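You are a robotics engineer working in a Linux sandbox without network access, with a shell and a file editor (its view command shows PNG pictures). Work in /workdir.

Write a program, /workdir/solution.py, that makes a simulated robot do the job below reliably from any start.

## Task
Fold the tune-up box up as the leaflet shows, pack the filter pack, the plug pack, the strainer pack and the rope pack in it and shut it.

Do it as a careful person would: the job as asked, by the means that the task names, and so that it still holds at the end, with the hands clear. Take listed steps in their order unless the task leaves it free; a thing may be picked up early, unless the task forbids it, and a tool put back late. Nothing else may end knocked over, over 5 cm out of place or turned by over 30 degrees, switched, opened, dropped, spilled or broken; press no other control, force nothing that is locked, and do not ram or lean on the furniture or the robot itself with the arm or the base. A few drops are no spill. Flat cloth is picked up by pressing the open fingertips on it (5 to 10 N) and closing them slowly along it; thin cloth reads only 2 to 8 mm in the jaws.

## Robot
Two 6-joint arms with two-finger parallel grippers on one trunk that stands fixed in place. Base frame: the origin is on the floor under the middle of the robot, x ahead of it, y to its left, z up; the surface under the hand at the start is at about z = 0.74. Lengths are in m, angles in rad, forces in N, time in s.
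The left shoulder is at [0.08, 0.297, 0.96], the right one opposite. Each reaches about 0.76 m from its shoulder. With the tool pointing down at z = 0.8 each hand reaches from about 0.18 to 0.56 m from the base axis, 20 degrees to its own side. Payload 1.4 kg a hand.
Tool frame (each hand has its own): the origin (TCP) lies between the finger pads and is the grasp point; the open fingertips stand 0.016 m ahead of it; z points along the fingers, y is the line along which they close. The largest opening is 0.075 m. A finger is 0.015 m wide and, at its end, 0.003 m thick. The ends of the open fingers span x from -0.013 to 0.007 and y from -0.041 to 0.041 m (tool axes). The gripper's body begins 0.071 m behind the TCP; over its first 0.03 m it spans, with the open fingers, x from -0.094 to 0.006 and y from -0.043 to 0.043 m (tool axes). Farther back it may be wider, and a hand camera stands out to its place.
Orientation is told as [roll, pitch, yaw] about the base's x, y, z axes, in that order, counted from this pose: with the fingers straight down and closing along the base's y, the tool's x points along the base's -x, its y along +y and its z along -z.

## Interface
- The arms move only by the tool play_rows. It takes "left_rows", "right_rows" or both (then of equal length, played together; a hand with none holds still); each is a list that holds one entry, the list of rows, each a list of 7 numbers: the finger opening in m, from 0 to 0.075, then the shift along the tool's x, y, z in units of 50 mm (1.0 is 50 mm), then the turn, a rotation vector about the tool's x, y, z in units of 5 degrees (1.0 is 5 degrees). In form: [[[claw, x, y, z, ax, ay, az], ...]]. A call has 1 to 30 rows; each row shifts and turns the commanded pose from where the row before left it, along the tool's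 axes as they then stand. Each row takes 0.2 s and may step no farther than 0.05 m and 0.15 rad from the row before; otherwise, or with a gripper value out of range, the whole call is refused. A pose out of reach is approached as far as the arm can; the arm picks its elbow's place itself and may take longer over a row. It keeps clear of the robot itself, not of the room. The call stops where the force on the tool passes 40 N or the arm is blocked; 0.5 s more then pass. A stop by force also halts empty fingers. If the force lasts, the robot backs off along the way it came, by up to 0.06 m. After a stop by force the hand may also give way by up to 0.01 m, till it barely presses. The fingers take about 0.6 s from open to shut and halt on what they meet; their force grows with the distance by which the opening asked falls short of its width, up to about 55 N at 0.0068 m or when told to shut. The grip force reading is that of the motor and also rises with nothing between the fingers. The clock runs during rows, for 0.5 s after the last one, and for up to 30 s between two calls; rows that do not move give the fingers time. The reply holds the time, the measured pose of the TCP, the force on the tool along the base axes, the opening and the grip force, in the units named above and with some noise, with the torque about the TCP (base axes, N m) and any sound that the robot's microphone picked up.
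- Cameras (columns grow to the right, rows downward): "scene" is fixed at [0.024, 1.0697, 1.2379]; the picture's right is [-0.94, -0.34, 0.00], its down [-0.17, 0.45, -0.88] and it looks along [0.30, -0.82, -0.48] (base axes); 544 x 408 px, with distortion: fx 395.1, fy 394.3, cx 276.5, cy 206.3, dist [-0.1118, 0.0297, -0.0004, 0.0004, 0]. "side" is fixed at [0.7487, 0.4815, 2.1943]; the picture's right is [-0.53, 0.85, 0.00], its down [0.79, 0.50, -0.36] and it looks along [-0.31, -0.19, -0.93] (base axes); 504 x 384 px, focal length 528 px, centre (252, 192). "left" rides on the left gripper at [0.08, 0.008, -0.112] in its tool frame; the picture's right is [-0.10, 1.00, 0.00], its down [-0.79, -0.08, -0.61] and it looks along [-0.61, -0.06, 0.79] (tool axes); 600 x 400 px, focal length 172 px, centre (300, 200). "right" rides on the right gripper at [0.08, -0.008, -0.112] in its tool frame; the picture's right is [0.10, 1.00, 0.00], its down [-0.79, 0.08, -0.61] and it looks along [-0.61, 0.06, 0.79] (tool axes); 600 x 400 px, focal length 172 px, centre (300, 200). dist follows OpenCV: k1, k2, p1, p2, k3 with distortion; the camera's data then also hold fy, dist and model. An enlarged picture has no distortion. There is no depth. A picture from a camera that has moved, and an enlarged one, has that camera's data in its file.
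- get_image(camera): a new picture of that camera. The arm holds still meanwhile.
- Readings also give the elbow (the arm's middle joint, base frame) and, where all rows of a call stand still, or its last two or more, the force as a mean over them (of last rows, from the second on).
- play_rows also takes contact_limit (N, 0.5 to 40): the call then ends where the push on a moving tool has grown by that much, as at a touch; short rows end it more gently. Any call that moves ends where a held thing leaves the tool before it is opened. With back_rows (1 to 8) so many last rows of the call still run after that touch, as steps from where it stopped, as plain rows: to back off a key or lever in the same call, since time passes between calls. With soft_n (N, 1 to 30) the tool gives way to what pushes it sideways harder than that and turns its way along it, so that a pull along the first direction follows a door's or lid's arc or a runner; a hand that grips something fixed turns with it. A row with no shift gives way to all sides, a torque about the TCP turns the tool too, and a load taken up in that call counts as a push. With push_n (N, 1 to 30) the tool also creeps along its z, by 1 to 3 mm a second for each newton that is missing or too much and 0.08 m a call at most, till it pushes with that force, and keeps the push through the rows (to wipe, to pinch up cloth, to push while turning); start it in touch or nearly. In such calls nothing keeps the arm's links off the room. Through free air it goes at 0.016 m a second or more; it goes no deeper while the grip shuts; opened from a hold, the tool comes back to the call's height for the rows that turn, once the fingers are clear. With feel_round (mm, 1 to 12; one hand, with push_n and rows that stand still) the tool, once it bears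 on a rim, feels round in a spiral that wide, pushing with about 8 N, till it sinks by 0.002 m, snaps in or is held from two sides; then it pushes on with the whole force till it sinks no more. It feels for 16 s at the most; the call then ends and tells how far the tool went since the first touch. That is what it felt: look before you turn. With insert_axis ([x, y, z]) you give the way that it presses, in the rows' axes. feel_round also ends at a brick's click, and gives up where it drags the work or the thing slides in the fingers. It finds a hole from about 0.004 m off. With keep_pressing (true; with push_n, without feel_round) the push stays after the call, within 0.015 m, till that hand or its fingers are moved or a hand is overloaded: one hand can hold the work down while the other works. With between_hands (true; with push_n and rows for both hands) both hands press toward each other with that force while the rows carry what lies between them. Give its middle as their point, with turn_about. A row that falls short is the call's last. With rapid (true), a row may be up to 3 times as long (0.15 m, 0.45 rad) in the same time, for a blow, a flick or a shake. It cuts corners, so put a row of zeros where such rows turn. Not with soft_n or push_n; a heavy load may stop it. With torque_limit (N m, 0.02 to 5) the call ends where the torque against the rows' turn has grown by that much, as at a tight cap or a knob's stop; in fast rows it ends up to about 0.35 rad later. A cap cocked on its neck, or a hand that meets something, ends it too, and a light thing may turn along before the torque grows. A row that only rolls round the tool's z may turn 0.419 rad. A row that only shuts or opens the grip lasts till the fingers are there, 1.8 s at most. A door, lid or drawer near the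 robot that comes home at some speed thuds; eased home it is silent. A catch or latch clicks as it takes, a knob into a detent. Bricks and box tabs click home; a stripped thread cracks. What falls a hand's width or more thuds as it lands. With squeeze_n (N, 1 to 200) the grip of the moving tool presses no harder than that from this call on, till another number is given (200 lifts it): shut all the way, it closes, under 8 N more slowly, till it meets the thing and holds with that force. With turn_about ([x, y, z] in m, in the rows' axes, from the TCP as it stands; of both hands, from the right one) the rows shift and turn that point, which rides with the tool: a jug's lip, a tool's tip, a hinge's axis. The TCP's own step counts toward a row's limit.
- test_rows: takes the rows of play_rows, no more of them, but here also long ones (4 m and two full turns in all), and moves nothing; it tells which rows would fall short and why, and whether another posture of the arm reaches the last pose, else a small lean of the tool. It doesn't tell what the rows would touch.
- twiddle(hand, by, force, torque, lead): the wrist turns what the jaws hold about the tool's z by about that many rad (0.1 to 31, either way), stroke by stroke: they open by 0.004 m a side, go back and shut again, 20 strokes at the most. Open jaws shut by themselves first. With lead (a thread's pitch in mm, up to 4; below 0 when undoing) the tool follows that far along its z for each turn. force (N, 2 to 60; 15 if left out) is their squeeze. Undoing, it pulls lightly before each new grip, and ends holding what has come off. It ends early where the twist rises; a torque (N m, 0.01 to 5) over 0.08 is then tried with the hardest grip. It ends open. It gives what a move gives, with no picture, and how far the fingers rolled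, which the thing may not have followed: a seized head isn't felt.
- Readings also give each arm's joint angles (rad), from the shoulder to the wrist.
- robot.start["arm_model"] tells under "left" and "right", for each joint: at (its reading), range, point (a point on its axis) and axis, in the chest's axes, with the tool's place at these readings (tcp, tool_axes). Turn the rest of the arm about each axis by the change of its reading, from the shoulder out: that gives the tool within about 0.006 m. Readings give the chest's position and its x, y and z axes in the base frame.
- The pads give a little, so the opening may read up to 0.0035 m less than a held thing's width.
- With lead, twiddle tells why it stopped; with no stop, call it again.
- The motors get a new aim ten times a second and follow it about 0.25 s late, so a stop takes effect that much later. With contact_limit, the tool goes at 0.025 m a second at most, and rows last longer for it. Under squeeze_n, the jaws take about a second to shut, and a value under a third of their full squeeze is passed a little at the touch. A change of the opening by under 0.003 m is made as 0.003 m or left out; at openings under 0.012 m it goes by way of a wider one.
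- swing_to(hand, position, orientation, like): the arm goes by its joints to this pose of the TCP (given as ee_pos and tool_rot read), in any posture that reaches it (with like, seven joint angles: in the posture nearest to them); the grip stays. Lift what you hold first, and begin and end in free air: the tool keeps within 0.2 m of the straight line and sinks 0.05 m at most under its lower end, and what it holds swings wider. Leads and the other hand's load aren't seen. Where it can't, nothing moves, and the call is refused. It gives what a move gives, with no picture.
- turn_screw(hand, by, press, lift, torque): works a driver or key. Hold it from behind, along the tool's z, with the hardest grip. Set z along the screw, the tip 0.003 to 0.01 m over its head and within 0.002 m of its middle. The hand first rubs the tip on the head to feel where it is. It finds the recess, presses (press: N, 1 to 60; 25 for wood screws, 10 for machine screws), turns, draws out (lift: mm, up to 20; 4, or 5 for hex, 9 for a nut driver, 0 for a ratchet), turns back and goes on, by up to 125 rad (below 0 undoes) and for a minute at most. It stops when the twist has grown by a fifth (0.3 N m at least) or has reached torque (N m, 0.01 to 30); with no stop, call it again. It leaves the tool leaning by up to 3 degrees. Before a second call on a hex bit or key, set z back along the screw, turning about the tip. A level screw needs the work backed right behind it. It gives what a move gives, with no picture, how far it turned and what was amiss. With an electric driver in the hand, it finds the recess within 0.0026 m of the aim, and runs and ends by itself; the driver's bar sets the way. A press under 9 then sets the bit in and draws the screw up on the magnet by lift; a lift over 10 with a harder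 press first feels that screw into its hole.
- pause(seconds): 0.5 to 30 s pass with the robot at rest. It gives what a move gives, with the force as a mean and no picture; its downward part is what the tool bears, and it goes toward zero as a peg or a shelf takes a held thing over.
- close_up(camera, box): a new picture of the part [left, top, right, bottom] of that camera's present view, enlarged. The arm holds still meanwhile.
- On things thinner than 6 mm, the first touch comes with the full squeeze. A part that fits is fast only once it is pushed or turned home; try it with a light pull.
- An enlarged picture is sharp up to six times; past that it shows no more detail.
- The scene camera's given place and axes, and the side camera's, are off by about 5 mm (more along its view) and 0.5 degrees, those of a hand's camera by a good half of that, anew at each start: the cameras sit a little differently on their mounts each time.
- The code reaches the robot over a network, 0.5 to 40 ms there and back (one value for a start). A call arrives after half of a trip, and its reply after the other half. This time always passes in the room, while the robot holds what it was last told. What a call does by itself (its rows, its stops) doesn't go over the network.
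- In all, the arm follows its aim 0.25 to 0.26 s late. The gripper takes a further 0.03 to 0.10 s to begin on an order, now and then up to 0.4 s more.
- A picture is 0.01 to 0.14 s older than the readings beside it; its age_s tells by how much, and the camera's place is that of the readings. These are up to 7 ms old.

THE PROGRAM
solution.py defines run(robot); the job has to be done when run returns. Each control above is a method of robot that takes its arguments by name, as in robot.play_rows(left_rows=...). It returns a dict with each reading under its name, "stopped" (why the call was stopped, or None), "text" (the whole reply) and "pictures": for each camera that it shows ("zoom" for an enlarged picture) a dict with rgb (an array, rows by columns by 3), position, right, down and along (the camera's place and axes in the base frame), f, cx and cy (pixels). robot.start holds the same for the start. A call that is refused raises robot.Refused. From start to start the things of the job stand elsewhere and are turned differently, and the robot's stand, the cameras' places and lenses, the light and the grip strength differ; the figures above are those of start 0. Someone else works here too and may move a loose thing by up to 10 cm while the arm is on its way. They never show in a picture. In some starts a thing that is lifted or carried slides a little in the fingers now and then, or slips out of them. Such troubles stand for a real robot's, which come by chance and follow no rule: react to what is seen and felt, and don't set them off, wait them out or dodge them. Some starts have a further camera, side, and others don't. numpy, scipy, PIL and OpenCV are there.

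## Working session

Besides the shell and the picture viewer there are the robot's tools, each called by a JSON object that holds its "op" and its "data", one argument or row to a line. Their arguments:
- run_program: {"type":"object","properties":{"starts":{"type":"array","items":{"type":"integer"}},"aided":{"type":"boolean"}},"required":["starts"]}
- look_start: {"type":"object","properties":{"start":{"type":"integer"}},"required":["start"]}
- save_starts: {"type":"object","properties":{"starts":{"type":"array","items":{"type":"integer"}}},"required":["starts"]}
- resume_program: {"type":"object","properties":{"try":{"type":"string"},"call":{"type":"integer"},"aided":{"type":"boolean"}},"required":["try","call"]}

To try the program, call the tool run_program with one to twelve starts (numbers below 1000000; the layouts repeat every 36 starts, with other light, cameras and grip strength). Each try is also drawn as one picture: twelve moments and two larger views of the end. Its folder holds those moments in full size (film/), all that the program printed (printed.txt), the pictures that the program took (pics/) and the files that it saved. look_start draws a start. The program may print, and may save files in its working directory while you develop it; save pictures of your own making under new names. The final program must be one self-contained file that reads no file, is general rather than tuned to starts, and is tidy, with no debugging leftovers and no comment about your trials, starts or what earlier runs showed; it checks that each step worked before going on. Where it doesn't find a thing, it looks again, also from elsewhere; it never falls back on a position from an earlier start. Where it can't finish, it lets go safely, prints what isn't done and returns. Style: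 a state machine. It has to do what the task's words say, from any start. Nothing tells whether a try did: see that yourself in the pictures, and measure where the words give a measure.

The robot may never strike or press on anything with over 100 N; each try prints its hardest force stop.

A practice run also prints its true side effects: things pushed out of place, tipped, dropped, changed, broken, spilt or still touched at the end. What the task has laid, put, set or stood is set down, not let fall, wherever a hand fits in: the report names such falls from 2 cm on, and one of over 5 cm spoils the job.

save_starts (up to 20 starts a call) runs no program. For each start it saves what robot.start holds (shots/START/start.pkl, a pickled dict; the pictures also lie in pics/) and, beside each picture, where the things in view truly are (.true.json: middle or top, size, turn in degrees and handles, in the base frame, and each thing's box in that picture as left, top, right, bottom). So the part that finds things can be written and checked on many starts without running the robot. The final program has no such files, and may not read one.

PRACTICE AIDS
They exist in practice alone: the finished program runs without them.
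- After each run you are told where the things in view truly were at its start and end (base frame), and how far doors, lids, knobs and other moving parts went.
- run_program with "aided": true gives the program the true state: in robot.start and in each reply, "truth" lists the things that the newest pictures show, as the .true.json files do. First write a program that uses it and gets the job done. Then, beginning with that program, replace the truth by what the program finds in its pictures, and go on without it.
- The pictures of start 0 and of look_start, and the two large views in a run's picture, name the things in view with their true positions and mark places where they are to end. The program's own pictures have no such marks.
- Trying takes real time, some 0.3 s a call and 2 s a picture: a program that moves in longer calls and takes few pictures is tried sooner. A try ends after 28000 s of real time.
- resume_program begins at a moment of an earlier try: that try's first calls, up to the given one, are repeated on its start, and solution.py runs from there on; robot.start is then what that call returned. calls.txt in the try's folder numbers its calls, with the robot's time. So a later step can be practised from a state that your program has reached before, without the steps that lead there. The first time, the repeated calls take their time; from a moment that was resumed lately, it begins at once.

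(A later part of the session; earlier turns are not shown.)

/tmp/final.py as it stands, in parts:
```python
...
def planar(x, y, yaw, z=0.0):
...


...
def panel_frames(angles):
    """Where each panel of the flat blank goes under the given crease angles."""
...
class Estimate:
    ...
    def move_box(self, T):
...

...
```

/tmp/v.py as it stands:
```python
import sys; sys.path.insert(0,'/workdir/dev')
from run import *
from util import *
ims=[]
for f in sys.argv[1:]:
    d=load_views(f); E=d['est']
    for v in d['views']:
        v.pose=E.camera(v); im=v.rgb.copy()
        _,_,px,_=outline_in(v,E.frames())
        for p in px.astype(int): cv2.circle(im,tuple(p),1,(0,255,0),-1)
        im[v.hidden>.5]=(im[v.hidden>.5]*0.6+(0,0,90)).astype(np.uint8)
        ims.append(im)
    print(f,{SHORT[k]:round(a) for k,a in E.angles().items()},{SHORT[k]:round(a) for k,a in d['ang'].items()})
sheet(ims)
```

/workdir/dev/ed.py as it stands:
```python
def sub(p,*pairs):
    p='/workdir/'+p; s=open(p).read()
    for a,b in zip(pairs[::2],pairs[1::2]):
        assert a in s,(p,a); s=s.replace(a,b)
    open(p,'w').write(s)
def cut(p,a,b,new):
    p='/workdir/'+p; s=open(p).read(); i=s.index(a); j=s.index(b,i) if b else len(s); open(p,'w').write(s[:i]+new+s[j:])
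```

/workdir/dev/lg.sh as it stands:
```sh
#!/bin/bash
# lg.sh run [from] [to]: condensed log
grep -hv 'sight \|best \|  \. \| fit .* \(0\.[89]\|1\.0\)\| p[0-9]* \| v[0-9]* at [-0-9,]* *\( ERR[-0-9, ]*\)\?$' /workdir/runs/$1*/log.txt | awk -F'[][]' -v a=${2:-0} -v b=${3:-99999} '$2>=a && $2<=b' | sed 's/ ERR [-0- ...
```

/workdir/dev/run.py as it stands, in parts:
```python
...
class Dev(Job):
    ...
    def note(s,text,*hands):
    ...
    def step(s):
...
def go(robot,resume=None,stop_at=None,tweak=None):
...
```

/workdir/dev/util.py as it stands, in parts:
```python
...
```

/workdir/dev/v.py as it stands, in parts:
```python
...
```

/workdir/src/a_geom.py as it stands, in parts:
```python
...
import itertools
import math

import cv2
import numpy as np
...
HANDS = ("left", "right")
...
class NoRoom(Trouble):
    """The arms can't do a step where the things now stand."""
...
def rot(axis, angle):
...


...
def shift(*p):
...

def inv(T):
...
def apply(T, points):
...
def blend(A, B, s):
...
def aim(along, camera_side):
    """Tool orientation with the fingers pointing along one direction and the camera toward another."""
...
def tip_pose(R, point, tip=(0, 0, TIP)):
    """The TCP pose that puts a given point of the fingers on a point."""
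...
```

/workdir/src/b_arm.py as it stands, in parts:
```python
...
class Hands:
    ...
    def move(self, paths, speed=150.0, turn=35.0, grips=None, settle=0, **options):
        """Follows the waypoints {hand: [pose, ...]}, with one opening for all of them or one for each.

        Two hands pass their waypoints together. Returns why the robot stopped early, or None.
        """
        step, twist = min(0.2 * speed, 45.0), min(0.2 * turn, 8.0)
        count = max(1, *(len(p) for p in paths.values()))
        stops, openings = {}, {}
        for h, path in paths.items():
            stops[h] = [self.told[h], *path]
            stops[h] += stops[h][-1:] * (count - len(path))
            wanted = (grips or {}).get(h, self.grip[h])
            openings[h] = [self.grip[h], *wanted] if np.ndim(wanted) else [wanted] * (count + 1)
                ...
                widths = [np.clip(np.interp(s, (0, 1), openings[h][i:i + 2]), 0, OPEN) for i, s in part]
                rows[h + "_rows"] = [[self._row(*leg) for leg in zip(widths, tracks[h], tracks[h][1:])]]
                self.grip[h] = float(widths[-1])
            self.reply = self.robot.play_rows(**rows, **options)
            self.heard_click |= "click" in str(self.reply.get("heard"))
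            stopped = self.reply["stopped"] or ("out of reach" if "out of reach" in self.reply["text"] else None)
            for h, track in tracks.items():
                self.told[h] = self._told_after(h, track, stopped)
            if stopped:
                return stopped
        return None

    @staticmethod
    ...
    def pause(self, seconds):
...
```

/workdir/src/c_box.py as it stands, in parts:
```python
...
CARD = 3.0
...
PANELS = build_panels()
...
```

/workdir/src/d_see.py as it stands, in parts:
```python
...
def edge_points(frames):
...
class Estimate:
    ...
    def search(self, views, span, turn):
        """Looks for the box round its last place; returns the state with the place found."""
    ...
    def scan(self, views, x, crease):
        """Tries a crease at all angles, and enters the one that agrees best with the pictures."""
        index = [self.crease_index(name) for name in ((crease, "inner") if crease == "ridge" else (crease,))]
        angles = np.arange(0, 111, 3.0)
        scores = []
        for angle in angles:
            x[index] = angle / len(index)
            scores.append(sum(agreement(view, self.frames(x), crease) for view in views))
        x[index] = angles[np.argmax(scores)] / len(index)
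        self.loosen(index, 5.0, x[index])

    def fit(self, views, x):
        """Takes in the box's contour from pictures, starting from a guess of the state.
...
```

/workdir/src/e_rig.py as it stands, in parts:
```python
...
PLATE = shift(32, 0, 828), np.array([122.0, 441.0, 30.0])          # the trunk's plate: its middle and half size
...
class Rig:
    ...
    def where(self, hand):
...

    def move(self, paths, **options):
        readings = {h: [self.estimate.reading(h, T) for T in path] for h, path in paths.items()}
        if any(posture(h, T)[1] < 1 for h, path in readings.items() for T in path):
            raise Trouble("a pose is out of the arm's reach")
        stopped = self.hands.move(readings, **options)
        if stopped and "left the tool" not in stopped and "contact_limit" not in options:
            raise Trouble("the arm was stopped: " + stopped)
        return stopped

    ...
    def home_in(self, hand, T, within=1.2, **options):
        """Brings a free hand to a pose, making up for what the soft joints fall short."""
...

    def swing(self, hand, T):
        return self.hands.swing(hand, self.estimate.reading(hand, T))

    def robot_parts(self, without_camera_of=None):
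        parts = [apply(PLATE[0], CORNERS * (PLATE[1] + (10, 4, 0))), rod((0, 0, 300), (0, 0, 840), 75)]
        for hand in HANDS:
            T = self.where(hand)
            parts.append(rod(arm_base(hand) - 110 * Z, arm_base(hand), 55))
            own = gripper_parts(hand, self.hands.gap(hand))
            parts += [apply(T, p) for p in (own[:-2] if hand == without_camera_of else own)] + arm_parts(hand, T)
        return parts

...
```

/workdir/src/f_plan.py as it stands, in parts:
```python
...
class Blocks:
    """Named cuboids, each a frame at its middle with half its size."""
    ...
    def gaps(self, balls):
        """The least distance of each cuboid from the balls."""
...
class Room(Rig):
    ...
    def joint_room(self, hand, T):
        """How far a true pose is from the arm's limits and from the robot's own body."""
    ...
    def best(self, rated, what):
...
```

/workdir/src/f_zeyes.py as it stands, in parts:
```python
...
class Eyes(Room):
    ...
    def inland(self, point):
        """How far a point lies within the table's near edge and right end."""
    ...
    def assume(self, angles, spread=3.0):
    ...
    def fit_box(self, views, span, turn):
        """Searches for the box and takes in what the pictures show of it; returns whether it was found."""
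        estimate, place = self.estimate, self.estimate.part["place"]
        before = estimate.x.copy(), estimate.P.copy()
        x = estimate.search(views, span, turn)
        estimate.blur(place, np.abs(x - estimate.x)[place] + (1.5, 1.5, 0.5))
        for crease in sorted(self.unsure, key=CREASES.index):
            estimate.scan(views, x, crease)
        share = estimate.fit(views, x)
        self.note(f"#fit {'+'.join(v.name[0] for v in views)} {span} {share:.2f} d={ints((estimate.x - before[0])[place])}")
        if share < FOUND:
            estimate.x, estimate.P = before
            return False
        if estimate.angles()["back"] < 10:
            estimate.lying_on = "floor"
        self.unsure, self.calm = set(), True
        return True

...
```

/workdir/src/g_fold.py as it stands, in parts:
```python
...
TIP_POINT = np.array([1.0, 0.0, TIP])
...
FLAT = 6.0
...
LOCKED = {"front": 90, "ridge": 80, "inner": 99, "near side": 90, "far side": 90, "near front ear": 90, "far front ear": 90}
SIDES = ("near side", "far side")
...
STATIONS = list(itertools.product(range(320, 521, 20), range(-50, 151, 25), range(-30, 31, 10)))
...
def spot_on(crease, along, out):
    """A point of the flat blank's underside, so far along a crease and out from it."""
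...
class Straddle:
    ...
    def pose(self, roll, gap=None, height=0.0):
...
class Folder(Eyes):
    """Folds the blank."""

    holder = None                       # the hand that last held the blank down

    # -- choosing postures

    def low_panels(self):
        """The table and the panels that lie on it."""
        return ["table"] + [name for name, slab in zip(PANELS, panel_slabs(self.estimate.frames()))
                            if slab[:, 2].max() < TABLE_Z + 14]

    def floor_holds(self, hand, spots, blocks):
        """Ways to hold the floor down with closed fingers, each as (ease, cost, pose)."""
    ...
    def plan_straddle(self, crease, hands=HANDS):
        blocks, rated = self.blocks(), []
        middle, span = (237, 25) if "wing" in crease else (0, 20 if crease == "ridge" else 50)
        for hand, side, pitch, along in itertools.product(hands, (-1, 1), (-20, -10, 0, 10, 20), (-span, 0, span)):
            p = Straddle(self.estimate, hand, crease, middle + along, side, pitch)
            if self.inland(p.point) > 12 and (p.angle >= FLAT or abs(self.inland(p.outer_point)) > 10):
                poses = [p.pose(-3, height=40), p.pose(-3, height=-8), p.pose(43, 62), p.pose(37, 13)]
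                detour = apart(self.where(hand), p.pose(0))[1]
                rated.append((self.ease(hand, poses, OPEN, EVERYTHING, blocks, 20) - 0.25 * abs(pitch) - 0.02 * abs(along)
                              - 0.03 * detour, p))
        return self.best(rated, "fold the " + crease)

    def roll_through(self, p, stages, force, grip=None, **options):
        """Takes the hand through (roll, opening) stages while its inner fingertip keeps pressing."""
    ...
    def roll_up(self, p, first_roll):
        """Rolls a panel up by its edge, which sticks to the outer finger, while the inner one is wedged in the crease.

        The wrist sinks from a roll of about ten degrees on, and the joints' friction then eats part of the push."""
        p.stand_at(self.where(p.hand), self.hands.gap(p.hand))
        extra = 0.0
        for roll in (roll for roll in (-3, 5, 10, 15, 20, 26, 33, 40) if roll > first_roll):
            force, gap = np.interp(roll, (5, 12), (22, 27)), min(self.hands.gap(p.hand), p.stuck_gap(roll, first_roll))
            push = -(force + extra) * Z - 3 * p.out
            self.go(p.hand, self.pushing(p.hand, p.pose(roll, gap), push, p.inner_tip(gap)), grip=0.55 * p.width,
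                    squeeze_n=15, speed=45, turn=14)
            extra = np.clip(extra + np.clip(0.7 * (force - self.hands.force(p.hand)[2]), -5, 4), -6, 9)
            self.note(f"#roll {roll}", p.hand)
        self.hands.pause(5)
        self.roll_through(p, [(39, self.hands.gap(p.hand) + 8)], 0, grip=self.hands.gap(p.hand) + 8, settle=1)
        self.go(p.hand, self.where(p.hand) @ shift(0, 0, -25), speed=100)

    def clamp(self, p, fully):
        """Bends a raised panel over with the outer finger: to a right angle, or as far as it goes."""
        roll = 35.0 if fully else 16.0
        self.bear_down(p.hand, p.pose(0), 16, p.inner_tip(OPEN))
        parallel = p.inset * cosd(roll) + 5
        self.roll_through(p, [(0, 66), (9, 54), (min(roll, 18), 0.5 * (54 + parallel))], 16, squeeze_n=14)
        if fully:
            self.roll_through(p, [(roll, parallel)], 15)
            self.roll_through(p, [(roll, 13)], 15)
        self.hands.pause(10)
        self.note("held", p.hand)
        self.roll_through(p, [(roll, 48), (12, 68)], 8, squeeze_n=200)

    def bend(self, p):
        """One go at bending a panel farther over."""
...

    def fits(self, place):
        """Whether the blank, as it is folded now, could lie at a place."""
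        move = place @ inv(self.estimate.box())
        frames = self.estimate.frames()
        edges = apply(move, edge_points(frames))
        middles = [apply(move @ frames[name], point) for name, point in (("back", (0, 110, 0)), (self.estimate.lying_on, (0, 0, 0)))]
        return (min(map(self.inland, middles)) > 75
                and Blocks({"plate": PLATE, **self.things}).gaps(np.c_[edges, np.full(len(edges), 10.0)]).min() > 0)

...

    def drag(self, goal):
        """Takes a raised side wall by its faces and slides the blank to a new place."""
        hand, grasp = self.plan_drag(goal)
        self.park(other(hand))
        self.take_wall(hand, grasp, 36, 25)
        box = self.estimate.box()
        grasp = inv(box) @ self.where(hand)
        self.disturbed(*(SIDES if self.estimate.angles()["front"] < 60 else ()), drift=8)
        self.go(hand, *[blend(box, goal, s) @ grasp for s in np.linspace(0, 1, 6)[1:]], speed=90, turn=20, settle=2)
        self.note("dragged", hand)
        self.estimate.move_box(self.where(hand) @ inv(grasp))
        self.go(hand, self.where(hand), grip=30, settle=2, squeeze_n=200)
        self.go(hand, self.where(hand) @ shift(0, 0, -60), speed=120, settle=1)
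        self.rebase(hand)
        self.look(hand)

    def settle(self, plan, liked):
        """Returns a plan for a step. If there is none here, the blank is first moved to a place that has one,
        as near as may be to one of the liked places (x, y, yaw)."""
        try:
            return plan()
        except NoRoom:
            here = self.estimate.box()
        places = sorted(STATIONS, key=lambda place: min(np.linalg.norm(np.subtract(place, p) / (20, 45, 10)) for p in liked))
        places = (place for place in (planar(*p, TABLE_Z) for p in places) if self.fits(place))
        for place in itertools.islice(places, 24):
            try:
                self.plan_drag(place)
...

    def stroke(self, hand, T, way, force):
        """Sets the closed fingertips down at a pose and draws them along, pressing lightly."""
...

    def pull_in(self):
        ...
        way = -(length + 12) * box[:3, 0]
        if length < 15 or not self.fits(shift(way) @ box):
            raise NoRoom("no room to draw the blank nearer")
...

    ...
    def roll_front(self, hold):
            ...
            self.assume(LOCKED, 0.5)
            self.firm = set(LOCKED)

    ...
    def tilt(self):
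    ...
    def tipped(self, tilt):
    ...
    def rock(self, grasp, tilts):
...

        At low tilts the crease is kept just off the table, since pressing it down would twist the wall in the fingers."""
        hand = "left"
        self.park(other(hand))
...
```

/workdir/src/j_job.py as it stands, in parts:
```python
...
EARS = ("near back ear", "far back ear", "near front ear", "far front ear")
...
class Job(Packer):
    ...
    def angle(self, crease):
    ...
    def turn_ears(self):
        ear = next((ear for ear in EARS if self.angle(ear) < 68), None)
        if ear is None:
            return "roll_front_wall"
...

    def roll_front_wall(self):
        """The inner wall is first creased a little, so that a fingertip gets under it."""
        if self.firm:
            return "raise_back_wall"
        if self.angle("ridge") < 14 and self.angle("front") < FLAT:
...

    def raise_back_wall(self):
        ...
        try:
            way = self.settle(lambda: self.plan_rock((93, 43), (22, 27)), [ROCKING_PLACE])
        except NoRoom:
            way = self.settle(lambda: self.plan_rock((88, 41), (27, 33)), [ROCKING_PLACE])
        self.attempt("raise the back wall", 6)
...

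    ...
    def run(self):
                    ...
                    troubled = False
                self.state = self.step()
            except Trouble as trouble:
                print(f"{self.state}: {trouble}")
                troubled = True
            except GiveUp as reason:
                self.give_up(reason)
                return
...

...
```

View /workdir/view/a.png

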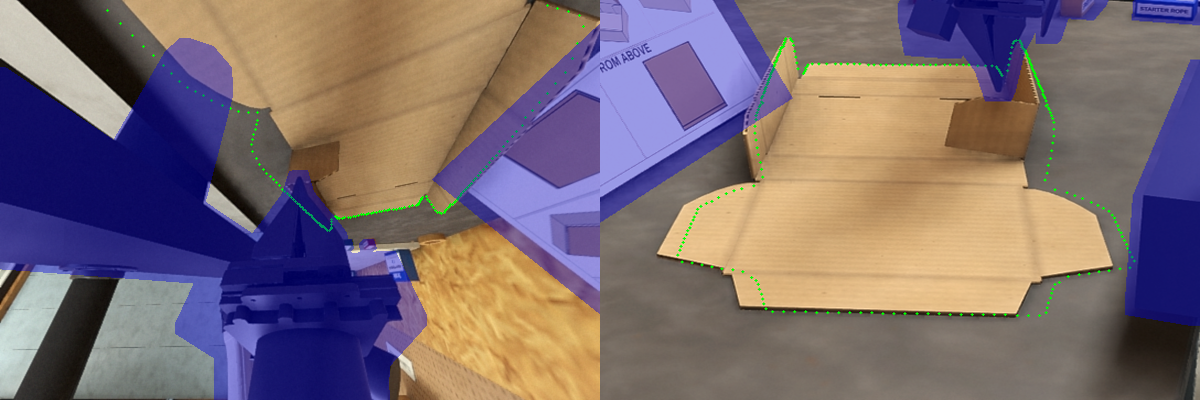

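```bash
cd /workdir; python3 - <<'E'
import sys; sys.path.insert(0,'dev')
from ed import *
# ears
sub('src/d_see.py','angles = np.arange(0, 111, 3.0)','angles = np.arange(0, 94 if crease.endswith(" ear") else 111, 3.0)')
sub('src/f_zeyes.py','''        if estimate.angles()["back"] < 10:
            estimate.lying_on = "floor"
''','''        for ear in (crease for crease in self.unsure if crease.endswith(" ear")):
            estimate.scan(views, estimate.x, ear)
        if estimate.angles()["back"] < 10:
            estimate.lying_on = "floor"
''')
# carrying on after 'left the tool'
sub('src/a_geom.py','import math\n','import math\nimport re\n')
sub('src/b_arm.py','''            if stopped:
                return stopped
        return None
''','''            slip = re.search(r"row (\\d+) \\((\\w+) hand\\).*left the tool", stopped or "")
            if slip and self.grip[slip[2]] > 0:
                i = part[min(int(slip[1]), len(part)) - 1][0]
                return self.move({h: stops[h][i + 1:] for h in paths}, speed, turn,
                                 {h: openings[h][i + 1:] for h in paths}, settle, **options)
            if stopped:
                return stopped
        return None
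''')
sub('src/b_arm.py','''        Two hands pass their waypoints together. Returns why the robot stopped early, or None.
''','''        Two hands pass their waypoints together. Card that slides out of open fingers doesn't end the move.
        Returns why the robot stopped early, or None.
''')
cut('src/b_arm.py','    def swing(self, hand, T):','    def move(self, paths','')
cut('src/e_rig.py','    def swing(self, hand, T):','    def robot_parts(','')
cut('src/g_fold.py','    def fits(self, place):','    def drag(self, goal):','''    def leeway(self, place):
        """How much room the blank, as it is folded now, would have at a place; below zero it doesn't fit."""
        move, frames = place @ inv(self.estimate.box()), self.estimate.frames()
        shapes = [frames, self.estimate.frames(changes={"back": 0})] if self.tilt() else [frames]
        edges = apply(move, np.vstack([edge_points(shape) for shape in shapes]))
        middles = [apply(move @ frames[name], point) for name, point in (("back", (0, 110, 0)), (self.estimate.lying_on, (0, 0, 0)))]
        return min(min(map(self.inland, middles)) - 75,
                   Blocks({"plate": PLATE, **self.things}).gaps(np.c_[edges, np.full(len(edges), 10.0)]).min())

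    def plan_drag(self, goal):
        """Picks a hand and its grasp on a raised side wall, relative to the floor."""
        box, floor, angles, rated = self.estimate.box(), self.estimate.frames()["floor"], self.estimate.angles(), []
        if min(self.leeway(blend(box, goal, s)) for s in (1, 0.75, 0.5, 0.25)) < min(0, self.leeway(box)) - 2:
            raise NoRoom("something is in the blank's way")
        blocks, upright = self.blocks(), floor[:3, :3].T @ box[:3, :3]
        walls = [wall for wall in SIDES if angles[wall] > 28]
        for hand, wall, along, side, pitch in itertools.product(HANDS, walls, (-40, 0, 40), (-1, 1), (-20, 0, 20)):
            lean = 0.0 if angles[wall] > 60 else 80 - angles[wall]
            point = apply(panel_frames(angles)[wall], spot_on(wall, along, 28) + CARD / 2 * Z)
            grasp = tip_pose(upright @ rot(PANELS[wall][2], -lean) @ aim(-Z, side * Y) @ rot(Y, pitch), point, TIP_POINT)
            poses = [floor @ grasp @ shift(0, 0, -45), floor @ grasp]
            ease = min(self.ease(hand, poses, 30, [*SIDES, *self.low_panels()], blocks),
                       *(self.joint_room(hand, blend(box, goal, s) @ inv(box) @ floor @ grasp) - 5 for s in (0.5, 1)))
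            rated.append((ease - 0.1 * abs(pitch) - 0.3 * lean - 5 * (hand == "right") if ease >= 0 else -99, (hand, grasp)))
        return self.best(rated, "take hold of the blank")

''')
sub('src/g_fold.py','if self.fits(place))','if self.leeway(place) > 0)')
sub('src/g_fold.py','if length < 15 or not self.fits(shift(way) @ box):','if length < 15 or self.leeway(shift(way) @ box) < min(0, self.leeway(box)):')
E
grep -n "fits(" src/*.py dev/run.py dev/plan_all.py; W=150 dev/lg.sh 112_start3 640 900 | grep -v " roll \| level \|touched\|pressed"
```

```text
[645] 1106s    v133 at 352,23,4 T=35/35 nBE=116/88
[645] 1106s == fold_lid_edges
[647] 1108s    v134 at 352,23,4 nBE=116/88
[666] 1132s    v136 at 345,5,3 T=57/56 nBE=116/88
[666] 1132s == fold_lid_edges
[669] 1143s    v137 at 344,5,3 nBE=117/88
[672] 1148s gripped <moved 1,2,1> | r -95,33,74 F=2,3,0 g=2.3/27N
[673] 1150s dragged {B=36} <moved 11,-1,-2> | r -81,33,73 F=-1,2,2 g=2.3/28N
[677] 1152s    v139 at 357,5,2 nBE=117/87
[677] 1152s RECOVER no room to fold the near wing
[681] 1158s    v142 at 356,5,2 nBE=117/87
[682] 1158s == fold_lid_edges
[684] 1165s fit l 0 0.70 d=0,0,0
[684] 1165s    v144 at 355,5,2 nBE=117/87
[687] 1170s gripped | l -96,62,49 F=-1,0,0 g=2.3/27N
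[688] 1172s dragged | l -95,62,48 F=-2,0,6 g=2.3/28N
[692] 1174s    v146 at 357,4,2 nBE=117/88
[692] 1174s RECOVER no room to fold the near wing
[699] 1182s fit s+l+r 130 0.79 d=0,0,0
[699] 1182s    v149 at 357,4,2 nBE=117/88
[700] 1182s == fold_lid_edges
[702] 1188s fit l 0 0.73 d=-1,1,0
[702] 1188s    v151 at 356,4,2 nBE=117/88
[705] 1194s gripped | l -97,62,49 F=0,0,1 g=2.3/27N
[706] 1196s dragged <moved 0,-2,-1> | l -95,63,49 F=-2,1,7 g=2.3/28N
[710] 1198s    v153 at 356,3,1 nBE=117/88
[710] 1198s RECOVER no room to fold the near wing
[717] 1206s    v156 at 356,3,1 nBE=117/88
[718] 1206s == fold_lid_edges
[720] 1212s    v158 at 356,3,1 nBE=117/88
[723] 1218s gripped | l -97,63,51 F=0,0,0 g=2.3/27N
[724] 1220s dragged | l -95,62,51 F=-1,1,2 g=2.3/27N
[728] 1222s    v160 at 357,1,1 nBE=117/87
[730] 1224s    v161 at 355,1,1 nBE=117/87
[751] 1253s    v163 at 358,0,0 nBE=117/87 nW=27/27
[751] 1253s == fold_lid_edges
[753] 1255s    v164 at 358,0,0 nBE=117/87
[769] 1274s    !! out of reach {nW=34} <moved -4,2,1> | l -153,266,88 F=1,0,-1 g=40.3/0N
[769] 1274s RECOVER the arm was stopped: out of reach
[773] 1279s    v167 at 353,2,1 nBE=118/87 nW=36/34
[775] 1279s == fold_lid_edges
[777] 1286s    v170 at 353,3,1 nBE=118/87
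[780] 1291s gripped | l -96,62,50 F=1,-1,1 g=2.3/28N
[781] 1293s dragged | l -94,63,49 F=-4,1,5 g=2.3/28N
[785] 1295s    v172 at 354,2,1 nBE=118/88
[785] 1295s RECOVER no room to fold the near wing
[792] 1303s    v175 at 354,2,1 nBE=118/88
[793] 1303s == fold_lid_edges
[795] 1310s    v177 at 354,2,1 nBE=118/88
[798] 1315s gripped | l -96,63,49 F=-1,1,0 g=2.3/28N
[799] 1317s dragged <moved 2,1,1> | l -95,64,48 F=-2,2,4 g=2.3/28N
[803] 1319s    v179 at 355,3,2 nBE=118/88
[803] 1319s RECOVER no room to fold the near wing
[810] 1327s    v182 at 355,3,2 nBE=118/88
[811] 1327s == fold_lid_edges
[813] 1334s    v184 at 355,3,2 nBE=118/88
[816] 1339s gripped <moved 1,2,1> | l -96,62,51 F=0,0,0 g=2.3/28N
[817] 1341s dragged <moved 0,-4,-2> | l -93,61,51 F=-1,2,2 g=2.3/28N
[821] 1344s    v186 at 357,0,1 nBE=118/88
[821] 1344s RECOVER no room to fold the near wing
[828] 1352s    v189 at 357,2,1 nBE=118/88
[830] 1352s == fold_lid_edges
[832] 1358s    v192 at 357,1,1 nBE=118/88
[835] 1363s gripped <moved 2,1,1> | l -95,63,50 F=0,0,0 g=2.3/27N
[836] 1365s dragged | l -94,63,50 F=-2,1,2 g=2.3/28N
[840] 1368s    v194 at 359,1,1 nBE=118/88
[842] 1370s    v195 at 359,1,1 nBE=120/88
[861] 1395s fit l+s 24 0.11 d=0,0,0 {B=33 nW=55} <moved 24,-10,3>
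[861] 1395s    v197 at 359,1,1 nBE=120/88 nW=34/55
[862] 1395s fit l+s 130 0.16 d=0,0,0
[862] 1395s    v198 at 359,1,1 nBE=120/88 nW=34/55
[862] 1395s fit l+s 130 0.18 d=0,0,0
[862] 1395s    v198 at 359,1,1 B=35/33 nBE=120/88 nW=34/55
[862] 1395s RECOVER the box is not to be made out
[869] 1407s fit s+l+r 130 0.43 d=0,0,0 {T=53} <moved -9,13,-4>
[869] 1407s    v201 at 359,1,1 B=35/33 nBE=120/88 nW=34/55
[869] 1407s    v201 at 373,14,1 B=30/33 nBE=120/88 nW=73/55
[870] 1407s == fold_lid_edges
[870] 1407s == raise_back_wall
[873] 1433s    v203 at 373,19,1 nBE=121/88 nW=73/55
[876] 1438s gripped | l -96,0,28 F=0,-1,-1 g=2.3/24N
[877] 1440s dragged <moved 5,28,0> | l -90,31,28 F=1,-4,2 g=2.3/24N
[881] 1443s    v205 at 378,48,0 nBE=121/88 nW=70/55
[883] 1445s    v206 at 378,48,0 nBE=121/88 nW=70/55
[886] 1449s gripped | l -96,-24,32 F=0,-1,1 g=2.0/53N
[888] 1456s tilt 88 {B=88} <moved -1,88,0> | l -96,113,113 F=-2,0,4 g=2.0/53N
[890] 1471s tilt 41 {B=39} <moved -5,-62,-1> | l -100,24,102 F=-1,2,0 g=2.0/53N
[891] 1472s opened {B=37} <moved 1,-14,0> | l -100,26,100 F=-1,0,0 g=30.0/0N
[894] 1474s fit l+s 24 0.55 d=0,0,0 {B=39} <moved 0,-9,0>
[894] 1474s    v208 at 378,48,0 nBE=121/88 nW=70/55
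[895] 1474s fit l+s 130 0.19 d=0,0,0
[895] 1474s    v209 at 378,48,0 nBE=121/88 nW=70/55
[895] 1474s    v209 at 373,51,0 B=39/39 nBE=124/88 nW=65/55
[895] 1474s == raise_back_wall
[897] 1497s END raise_back_wall
[642] 1081s    v144 at 369,21,3 fW=22/21
[642] 1081s == fold_lid_edges
[664] 1111s    v147 at 370,21,3 fW=35/34
[664] 1111s == fold_lid_edges
[685] 1139s    v150 at 358,20,5 fW=55/56
[685] 1139s == fold_lid_edges
[697] 1162s held {fW=152} | l 62,238,6 F=1,0,9 g=13.7/0N
[701] 1166s    v153 at 358,20,5 fW=90/91
[701] 1166s == fold_lid_edges
[721] 1195s shut | l -42,322,2 F=-1,3,22 g=49.2/12N
[734] 1214s    v156 at 357,20,5 T=21/21
[734] 1214s == fold_lid_edges
[755] 1241s    v159 at 357,21,5 T=34/34
[755] 1241s == fold_lid_edges
[776] 1269s    v162 at 365,1,5 T=54/55
[776] 1269s == fold_lid_edges
[780] 1275s    !! out of reach | l -114,212,25 F=1,0,1 g=57.0/0N
[780] 1275s RECOVER the arm was stopped: out of reach
[787] 1282s    v166 at 365,-1,5 nW=1/0
[791] 1282s == fold_lid_edges
[795] 1291s    !! out of reach | l -115,211,23 F=1,0,0 g=57.0/0N
[795] 1291s RECOVER the arm was stopped: out of reach
[796] 1292s    !! out of reach | l -115,211,23 F=0,1,0 g=57.0/0N
[800] 1296s    v174 at 364,0,5 nW=1/0
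[804] 1296s == fold_lid_edges
[808] 1305s    !! out of reach | l -113,210,18 F=0,1,2 g=57.0/0N
[808] 1305s RECOVER the arm was stopped: out of reach
[815] 1312s    v182 at 364,0,5 nW=1/0
[819] 1312s == fold_lid_edges
[823] 1321s    !! out of reach | l -113,211,22 F=1,1,2 g=57.0/0N
[823] 1321s RECOVER the arm was stopped: out of reach
[830] 1329s    v190 at 364,0,5 nW=-0/0
[834] 1329s == fold_lid_edges
[838] 1337s    !! out of reach | l -114,211,25 F=1,0,1 g=57.0/0N
[838] 1337s RECOVER the arm was stopped: out of reach
[845] 1345s    v198 at 365,-1,5 nW=0/0
[849] 1345s == fold_lid_edges
[853] 1354s    !! out of reach | l -114,210,25 F=0,1,1 g=57.0/0N
[853] 1354s RECOVER the arm was stopped: out of reach
[854] 1355s    !! out of reach | l -114,210,25 F=1,0,1 g=57.0/0N
[858] 1358s    v206 at 365,-1,5 nW=0/0
[862] 1358s == fold_lid_edges
[866] 1367s    !! out of reach | l -114,211,27 F=1,0,1 g=57.0/0N
[866] 1367s RECOVER the arm was stopped: out of reach
[873] 1375s    v214 at 365,-1,5 nW=-1/0
[877] 1375s END fold_lid_edges
```

```bash
cd /workdir; sed -i 's#/workdir/runs/$1\*/log.txt#$(ls /workdir/runs/$1/log.txt 2>/dev/null || ls /workdir/runs/$1*/log.txt)#' dev/lg.sh; W=150 dev/lg.sh 112_start3 842 862; python3 dev/v.py runs/112_start3/v197.pkl | cut -c1-10
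```

```text
[842] 1370s    v195 at 359,1,1 nBE=120/88
[846] 1374s touched -3 | l -114,219,4 F=0,1,5 g=48.2/0N
[847] 1376s pressed | l -116,219,4 F=-1,-1,16 g=48.2/0N
[848] 1377s roll 0.0 {nW=45} | l -110,220,3 F=2,0,15 g=33.7/5N
[849] 1378s roll 5 {nW=62} | l -104,220,5 F=-5,-2,22 g=26.1/0N
[850] 1379s roll 10 {nW=67} | l -103,220,5 F=-4,-1,29 g=26.1/0N
[851] 1380s roll 15 {nW=72} | l -102,220,7 F=-4,-1,28 g=26.1/0N
[852] 1381s roll 20 {nW=77} | l -100,220,8 F=-3,-1,26 g=25.7/0N
[853] 1382s roll 26 {nW=83} | l -99,220,9 F=-2,-2,27 g=25.7/0N
[854] 1383s roll 33 {nW=89} | l -97,220,10 F=-1,-1,26 g=25.4/0N
[855] 1384s roll 40 {nW=97} | l -96,220,10 F=4,-3,29 g=23.8/0N
[857] 1392s roll 39 {nW=82} | l -103,219,17 F=2,-1,3 g=32.0/2N
[861] 1395s fit l+s 24 0.11 d=0,0,0 {B=33 nW=55} <moved 24,-10,3>
[861] 1395s    v197 at 359,1,1 nBE=120/88 nW=34/55
[862] 1395s fit l+s 130 0.16 d=0,0,0
[862] 1395s    v198 at 359,1,1 nBE=120/88 nW=34/55
[862] 1395s fit l+s 130 0.18 d=0,0,0
[862] 1395s    v198 at 359,1,1 B=35/33 nBE=120/88 nW=34/55
[862] 1395s RECOVER the box is not to be made out
runs/112_s
```

View /workdir/view/a.png

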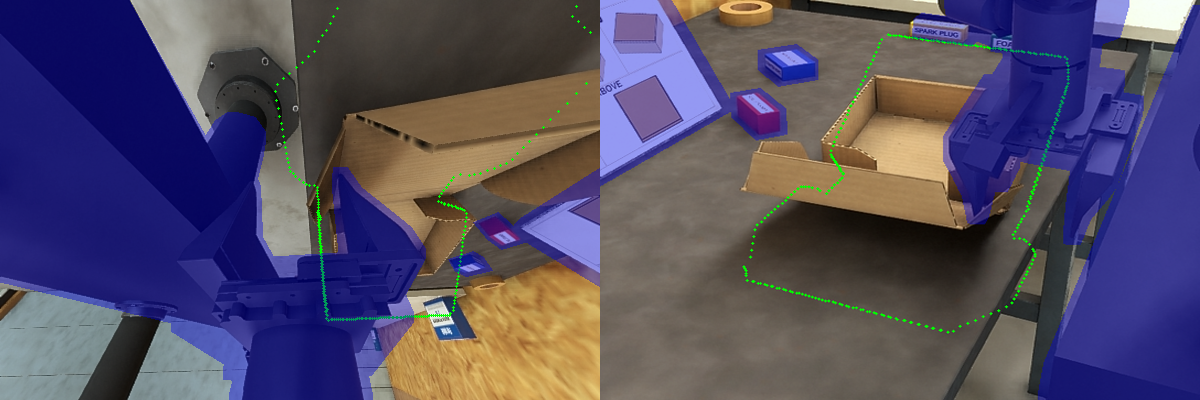

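```bash
cd /workdir; tail -4 runs/112_start3/printed.txt | cut -c1-200; grep -c "== raise_back_wall" runs/112_start*/log.txt; W=130 dev/lg.sh 112_start3 436 560 | grep -v " roll \| level \|touched\|pressed"
```

```text
fold_lid_edges: no room to fold the near wing
fold_lid_edges: the box is not to be made out
Not done: stopped at 'raise back wall' (can't raise the back wall).
END raise_back_wall 897
runs/112_start13/log.txt:2
runs/112_start18/log.txt:0
runs/112_start2/log.txt:0
runs/112_start28/log.txt:0
runs/112_start29/log.txt:3
runs/112_start3/log.txt:8
runs/112_start35/log.txt:3
runs/112_start4/log.txt:2
runs/112_start5/log.txt:5
runs/112_start9/log.txt:2
[436] 730s    v97 at 376,4,-1 F=89/90 nBE=108/86
[436] 730s == roll_front_wall
[436] 730s == raise_back_wall
[439] 740s    v98 at 374,6,-1 nBE=108/86
[442] 744s gripped <moved 2,0,-1> | l -96,1,21 F=1,-2,0 g=2.0/53N
[444] 752s tilt 93 {B=90 L=3 nBE=90} <moved 0,94,0> | l -98,111,87 F=0,0,8 g=2.0/53N
[446] 767s tilt 43 {B=41 nBE=85} <moved -6,-66,-1> | l -102,40,81 F=-1,1,0 g=2.0/54N
[447] 768s opened {B=37 L=-1} <moved 0,-24,1> | l -104,40,81 F=2,-1,-1 g=30.0/0N
[450] 769s fit l+s 24 0.24 d=0,0,0 {B=39}
[450] 769s    v100 at 374,6,-1 nBE=108/85
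[451] 769s fit l+s 130 0.25 d=0,0,0
[451] 769s    v101 at 374,6,-1 nBE=108/85
[451] 769s    v101 at 370,7,-1 B=38/39 nBE=110/85
[451] 769s == raise_back_wall
[453] 775s    v102 at 370,8,-1 nBE=110/85
[456] 779s gripped | l -95,0,27 F=-1,1,0 g=2.0/53N
[458] 787s tilt 93 {B=90 L=3 nS=91 nBE=90} <moved 6,94,1> | l -93,116,90 F=0,-1,4 g=2.0/53N
[460] 802s tilt 43 {B=41 nBE=87} <moved -9,-65,-1> | l -99,42,85 F=-2,1,0 g=2.0/53N
[461] 803s opened {B=37 L=-1} <moved 1,-24,1> | l -98,42,86 F=-1,0,-1 g=30.0/0N
[464] 804s fit l+s 24 0.61 d=-1,6,1 {B=39}
[464] 804s    v104 at 368,14,0 B=0/39 nBE=111/87
[464] 804s == raise_back_wall
[466] 808s    v105 at 368,13,0 B=0/39 nBE=111/87
[469] 812s gripped <moved 2,-1,0> | l -96,1,27 F=-1,0,0 g=2.0/53N
[471] 820s tilt 93 {B=90 L=3 nBE=90} <moved 2,96,1> | l -94,116,88 F=-1,-1,6 g=2.0/53N
[473] 835s tilt 43 {B=41 nBE=88} <moved -6,-68,0> | l -100,41,83 F=-1,2,-1 g=2.0/53N
[474] 836s opened {B=39 L=-0} <moved 1,-24,0> | l -99,40,83 F=0,0,1 g=30.0/0N
[477] 838s fit l+s 24 0.28 d=0,0,0
[477] 838s    v107 at 368,13,0 nBE=111/88
[478] 838s fit l+s 130 0.08 d=0,0,0
[478] 838s    v108 at 368,13,0 nBE=111/88
[478] 838s    v108 at 367,16,1 B=38/39 nBE=113/88
[478] 838s == raise_back_wall
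[480] 844s    v109 at 367,16,1 nBE=113/88
[483] 847s gripped <moved 2,0,0> | l -96,1,26 F=0,0,0 g=2.0/53N
[485] 855s tilt 93 {B=90 L=4 nBE=90} <moved 1,94,1> | l -94,115,89 F=-2,0,7 g=2.0/53N
[487] 871s tilt 43 {B=41 nBE=88} <moved -6,-66,-1> | l -100,43,83 F=-2,2,0 g=2.0/53N
[488] 872s opened {B=39 L=-1} <moved 1,-23,0> | l -98,44,82 F=-1,1,0 g=30.0/0N
[491] 873s fit l+s 24 0.25 d=0,0,0
[491] 873s    v111 at 367,16,1 nBE=113/88
[492] 873s fit l+s 130 0.10 d=0,0,0
[492] 873s    v112 at 367,16,1 nBE=113/88
[492] 873s    v112 at 365,21,1 B=38/39 nBE=114/88
[492] 873s == raise_back_wall
[494] 879s    v113 at 365,21,1 nBE=114/88
[497] 882s gripped <moved 2,-1,0> | l -95,1,27 F=0,0,1 g=2.0/53N
[499] 891s tilt 93 {B=90 L=3 nBE=90} <moved 1,95,1> | l -94,115,88 F=-1,-1,5 g=2.0/53N
[501] 906s tilt 43 {B=41 nBE=88} <moved -6,-66,-1> | l -99,42,84 F=-2,2,0 g=2.0/53N
[502] 907s opened {B=38} <moved 1,-6,0> | l -98,42,83 F=-1,1,0 g=30.0/0N
[505] 908s    v115 at 364,26,1 nBE=114/88
[505] 908s == raise_back_wall
[505] 908s == fold_lid_edges
[507] 911s    v116 at 364,28,1 nBE=114/88
[520] 930s shut | l 108,237,-2 F=2,-2,26 g=50.2/10N
[533] 949s    v118 at 365,27,2 nBE=115/88 fW=21/22
[533] 949s == fold_lid_edges
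[535] 951s    v119 at 365,26,2 nBE=115/88
[555] 978s    v121 at 364,27,2 nBE=116/88 fW=35/34
[555] 978s == fold_lid_edges
[557] 980s    v122 at 365,27,2 nBE=116/88
```

```bash
cd /workdir; python3 - <<'E'
import sys; sys.path.insert(0,'dev')
from ed import *
sub('src/g_fold.py','''                self.hands.pause(10)
        self.go(hand, self.where(hand), grip=30, settle=2, squeeze_n=200)
''','''                self.hands.pause(10)
        self.go(hand, self.estimate.frames(changes=self.tipped(tilts[-1]))["floor"] @ grasp, speed=15, settle=2)
        self.note("set", hand)
        self.go(hand, self.where(hand), grip=30, settle=2, squeeze_n=200)
''')
sub('src/g_fold.py','''        At low tilts the crease is kept just off the table, since pressing it down would twist the wall in the fingers."""''','''        At low tilts the crease is kept just off the table, since pressing it down would twist the wall in the fingers.
        It is set down before the fingers open, since the least drop would rock the tray back."""''')
sub('src/j_job.py','(93, 43)','(93, 38)','(88, 41)','(88, 36)')
# wider release
sub('src/g_fold.py','''grip=self.hands.gap(p.hand) + 8, settle=1)
''','''grip=self.hands.gap(p.hand) + 8, settle=1)
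        self.roll_through(p, [(39, min(OPEN, p.width + p.inset + 6))], 0, squeeze_n=200)
''')
sub('src/g_fold.py','''poses = [p.pose(-3, height=40), p.pose(-3, height=-8)''','''poses = [p.pose(0, OPEN, 70), p.pose(-3, height=35), p.pose(-3, height=-8)''')
sub('src/g_fold.py','''            if self.inland(p.point) > 12 and (p.angle >= FLAT or abs(self.inland(p.outer_point)) > 10):''','''            footing = min(self.inland(p.point) - 12, abs(self.inland(p.outer_point)) - 10 if p.angle < FLAT else 99)
            if footing > self.fussiness:''')
sub('src/g_fold.py','''        self.note("dragged", hand)
''','''        self.home_in(hand, goal @ grasp, within=2)
        self.note("dragged", hand)
''')
cut('src/g_fold.py','    def settle(self, plan, liked):','    def stroke(self','''    def plan_at(self, place, plan, fussiness):
        """Whether the blank could be moved to a place, and a step could be done there with something to spare."""
        here = self.estimate.box()
        try:
            self.plan_drag(place)
            self.estimate.move_box(place)
            self.plan_with(plan, fussiness)
            return True
        except NoRoom:
            return False
        finally:
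            self.estimate.move_box(here)

    def plan_with(self, plan, fussiness):
        self.fussiness = fussiness
        try:
            return plan()
        finally:
            self.fussiness = 0.0

    def settle(self, plan, liked):
        """Returns a plan for a step. If there is no comfortable one here, the blank is first moved to a place that has one,
        as near as may be to one of the liked places (x, y, yaw)."""
        with contextlib.suppress(NoRoom):
            return self.plan_with(plan, self.caution)
        places = sorted(STATIONS, key=lambda place: min(np.linalg.norm(np.subtract(place, p) / (20, 45, 10)) for p in liked))
        places = list(itertools.islice((place for place in (planar(*p, TABLE_Z) for p in places) if self.leeway(place) > 0), 30))
        for fussiness in (self.caution + 6, 2):
            place = next((place for place in places if self.plan_at(place, plan, fussiness)), None)
            if place is not None:
                self.drag(place)
                break
        return plan()

''')
sub('src/g_fold.py','''    holder = None                       # the hand that last held the blank down
''','''    holder = None                       # the hand that last held the blank down
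    caution = 0.0                       # what a plan has to have to spare; more after a trouble
''')
sub('src/j_job.py','''        if self.firm:
''','''        if "front" in self.firm:
''')
sub('src/g_fold.py','self.firm = set(LOCKED)','self.firm |= set(LOCKED)')
sub('src/j_job.py','''        ear = next((ear for ear in EARS if self.angle(ear) < 68), None)
''','''        self.firm = {ear for ear in EARS if self.angle(ear) >= 68}
        self.assume({ear: min(self.angle(ear), 86) for ear in self.firm}, 1.0)
        ear = next((ear for ear in EARS if ear not in self.firm), None)
''')
sub('src/j_job.py','''                self.state = self.step()
            except Trouble as trouble:
                print(f"{self.state}: {trouble}")
                troubled = True
''','''                self.state = self.step()
                self.caution = 0.0
            except Trouble as trouble:
                print(f"{self.state}: {trouble}")
                troubled, self.caution = True, (self.caution + 4) % 12
''')
E
cat > solution.py <<'E'
import sys; sys.path.insert(0,'/workdir/dev')
from run import *
def tw(R): R.assume({'near back ear':86},1.0); R.firm|=set(EARS)
def run(robot): go(robot,resume=('112_start3',436),tweak=tw,stop_at=lambda R:R.state=='pack' or R.tries.get("get over the troubles",0)>3)
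E
(OMP_NUM_THREADS=1 timeout 570 python3 dev/plan_all.py 0 1 2 3 4 5 9 13 18 28 29 35 2>&1 | cut -c1-330)
```

```text
0 done 40s O7 l r:fi>270,-380 r:st>410,-405 r:pl>510,-380 r:fetch ro r:ro>610,-380 l:fS l:nS @400,50,0 nBE fBE nFE fFE l:R @380,0,0 F rock l:fW l:T l:nW rock r:fi>box r:pl>box r:st>box r:ro>box
1 done 45s O7 l r:ro>250,-380 r:fi>390,-380 r:st>530,-405 r:fetch pl r:pl>530,-330 PULL l:fS l:nS nBE @400,50,0 fBE nFE fFE l:R @380,0,0 F rock l:fW l:T l:nW rock r:fi>box r:pl>box r:st>box r:ro>370,-320 r:ro>box
2 done 46s O7 lr r:st>330,-480 r:pl>490,-480 l:nS @400,50,0 l:fS nBE fBE nFE fFE l:R @380,0,0 F rock l:fW l:T l:nW @460,-25,20 rock @380,-25,0 r:fi>box r:pl>box r:st>box r:fetch ro r:ro>box
3 done 35s O7 lr r:fi>330,-430 r:pl>470,-455 l:fS l:nS nBE fBE nFE fFE @400,50,0 l:R @380,0,0 F rock l:fW l:T l:nW rock r:fi>box r:pl>box l:st>box r:ro>370,-320 r:ro>box
4 done 42s O7 lr r:ro>250,-480 r:pl>330,-480 r:fi>450,-480 r:st>590,-480 l:fS @400,50,20 l:nS nBE @380,50,0 fBE nFE fFE l:R F @380,0,0 rock @400,50,10 l:fW l:T l:nW rock @380,-25,0 r:fi>box r:pl>box r:st>box r:ro>box
5 done 75s O7 l r:fi>410,-430 r:pl>550,-455 r:st>530,-380 l:nS @420,-25,-10 r:fS @440,50,10 nBE @420,50,0 fBE nFE fFE l:R @420,-25,-10 F rock @420,50,0 l:fW l:T @480,-25,10 l:nW rock @420,-25,0 r:fi>box r:pl>box r:st>box r:fetch ro r:fetch ro r:ro>box
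9 done 36s O7 lr r:pl>290,-480 r:fi>370,-480 r:ro>470,-480 r:nS @400,50,0 l:fS nBE fBE nFE fFE l:R @380,0,0 F rock l:fW l:T l:nW rock r:fi>box r:pl>box r:st>box r:ro>box
13 done 40s O7 lr r:ro>350,-480 r:st>450,-480 l:fS @400,50,-20 r:nS nBE fBE nFE fFE l:R @380,0,0 F rock l:fW l:T @460,-25,20 l:nW rock @380,-25,0 l:fi>box r:pl>box r:st>box r:ro>box
18 done 42s O7 lr r:fi>290,-480 r:ro>390,-480 r:st>490,-480 l:fS l:nS nBE fBE nFE fFE l:R @380,0,0 F rock l:fW l:T @460,-25,20 l:nW rock @380,-25,0 r:fi>box r:fetch pl r:pl>box r:st>box r:ro>box
28 done 37s O7 lr r:st>270,-405 r:ro>370,-380 r:fi>490,-380 r:pl>570,-280 l:nS @400,50,0 l:fS nBE fBE nFE fFE l:R @380,0,0 F rock l:fW l:T l:nW rock r:fi>box r:pl>box r:st>box r:ro>box
29 done 55s O7 lr r:fi>410,-480 r:ro>530,-480 PULL l:fS l:nS nBE @420,50,0 fBE nFE fFE l:R @420,-25,-10 F rock @420,50,0 l:fW l:T @480,-25,10 l:nW rock @420,-25,0 r:fi>box r:pl>box r:fetch st r:st>box r:ro>box
35 done 45s O7 lr r:ro>290,-480 r:fi>410,-480 r:pl>530,-480 r:st>310,-380 PULL l:fS l:nS @400,50,-20 nBE fBE nFE fFE l:R @380,0,0 F rock l:fW l:T @360,0,-10 l:nW rock r:fi>box r:pl>box r:st>box r:ro>box
```

```bash
cd /workdir; cat solution.py; wc -l src/*; ls runs | tail -5
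```

```text
import sys; sys.path.insert(0,'/workdir/dev')
from run import *
def tw(R): R.assume({'near back ear':86},1.0); R.firm|=set(EARS)
def run(robot): go(robot,resume=('112_start3',436),tweak=tw,stop_at=lambda R:R.state=='pack' or R.tries.get("get over the troubles",0)>3)
      0 src/__pycache__
    116 src/a_geom.py
    237 src/b_arm.py
     90 src/c_box.py
    432 src/d_see.py
    108 src/e_rig.py
    191 src/f_plan.py
    274 src/f_zeyes.py
    616 src/g_fold.py
    128 src/h_shut.py
    184 src/i_pack.py
    248 src/j_job.py
   2624 total
112_start9
113_start2
114_start2
115_start18
116_start0wc: src/__pycache__: Is a directory
```

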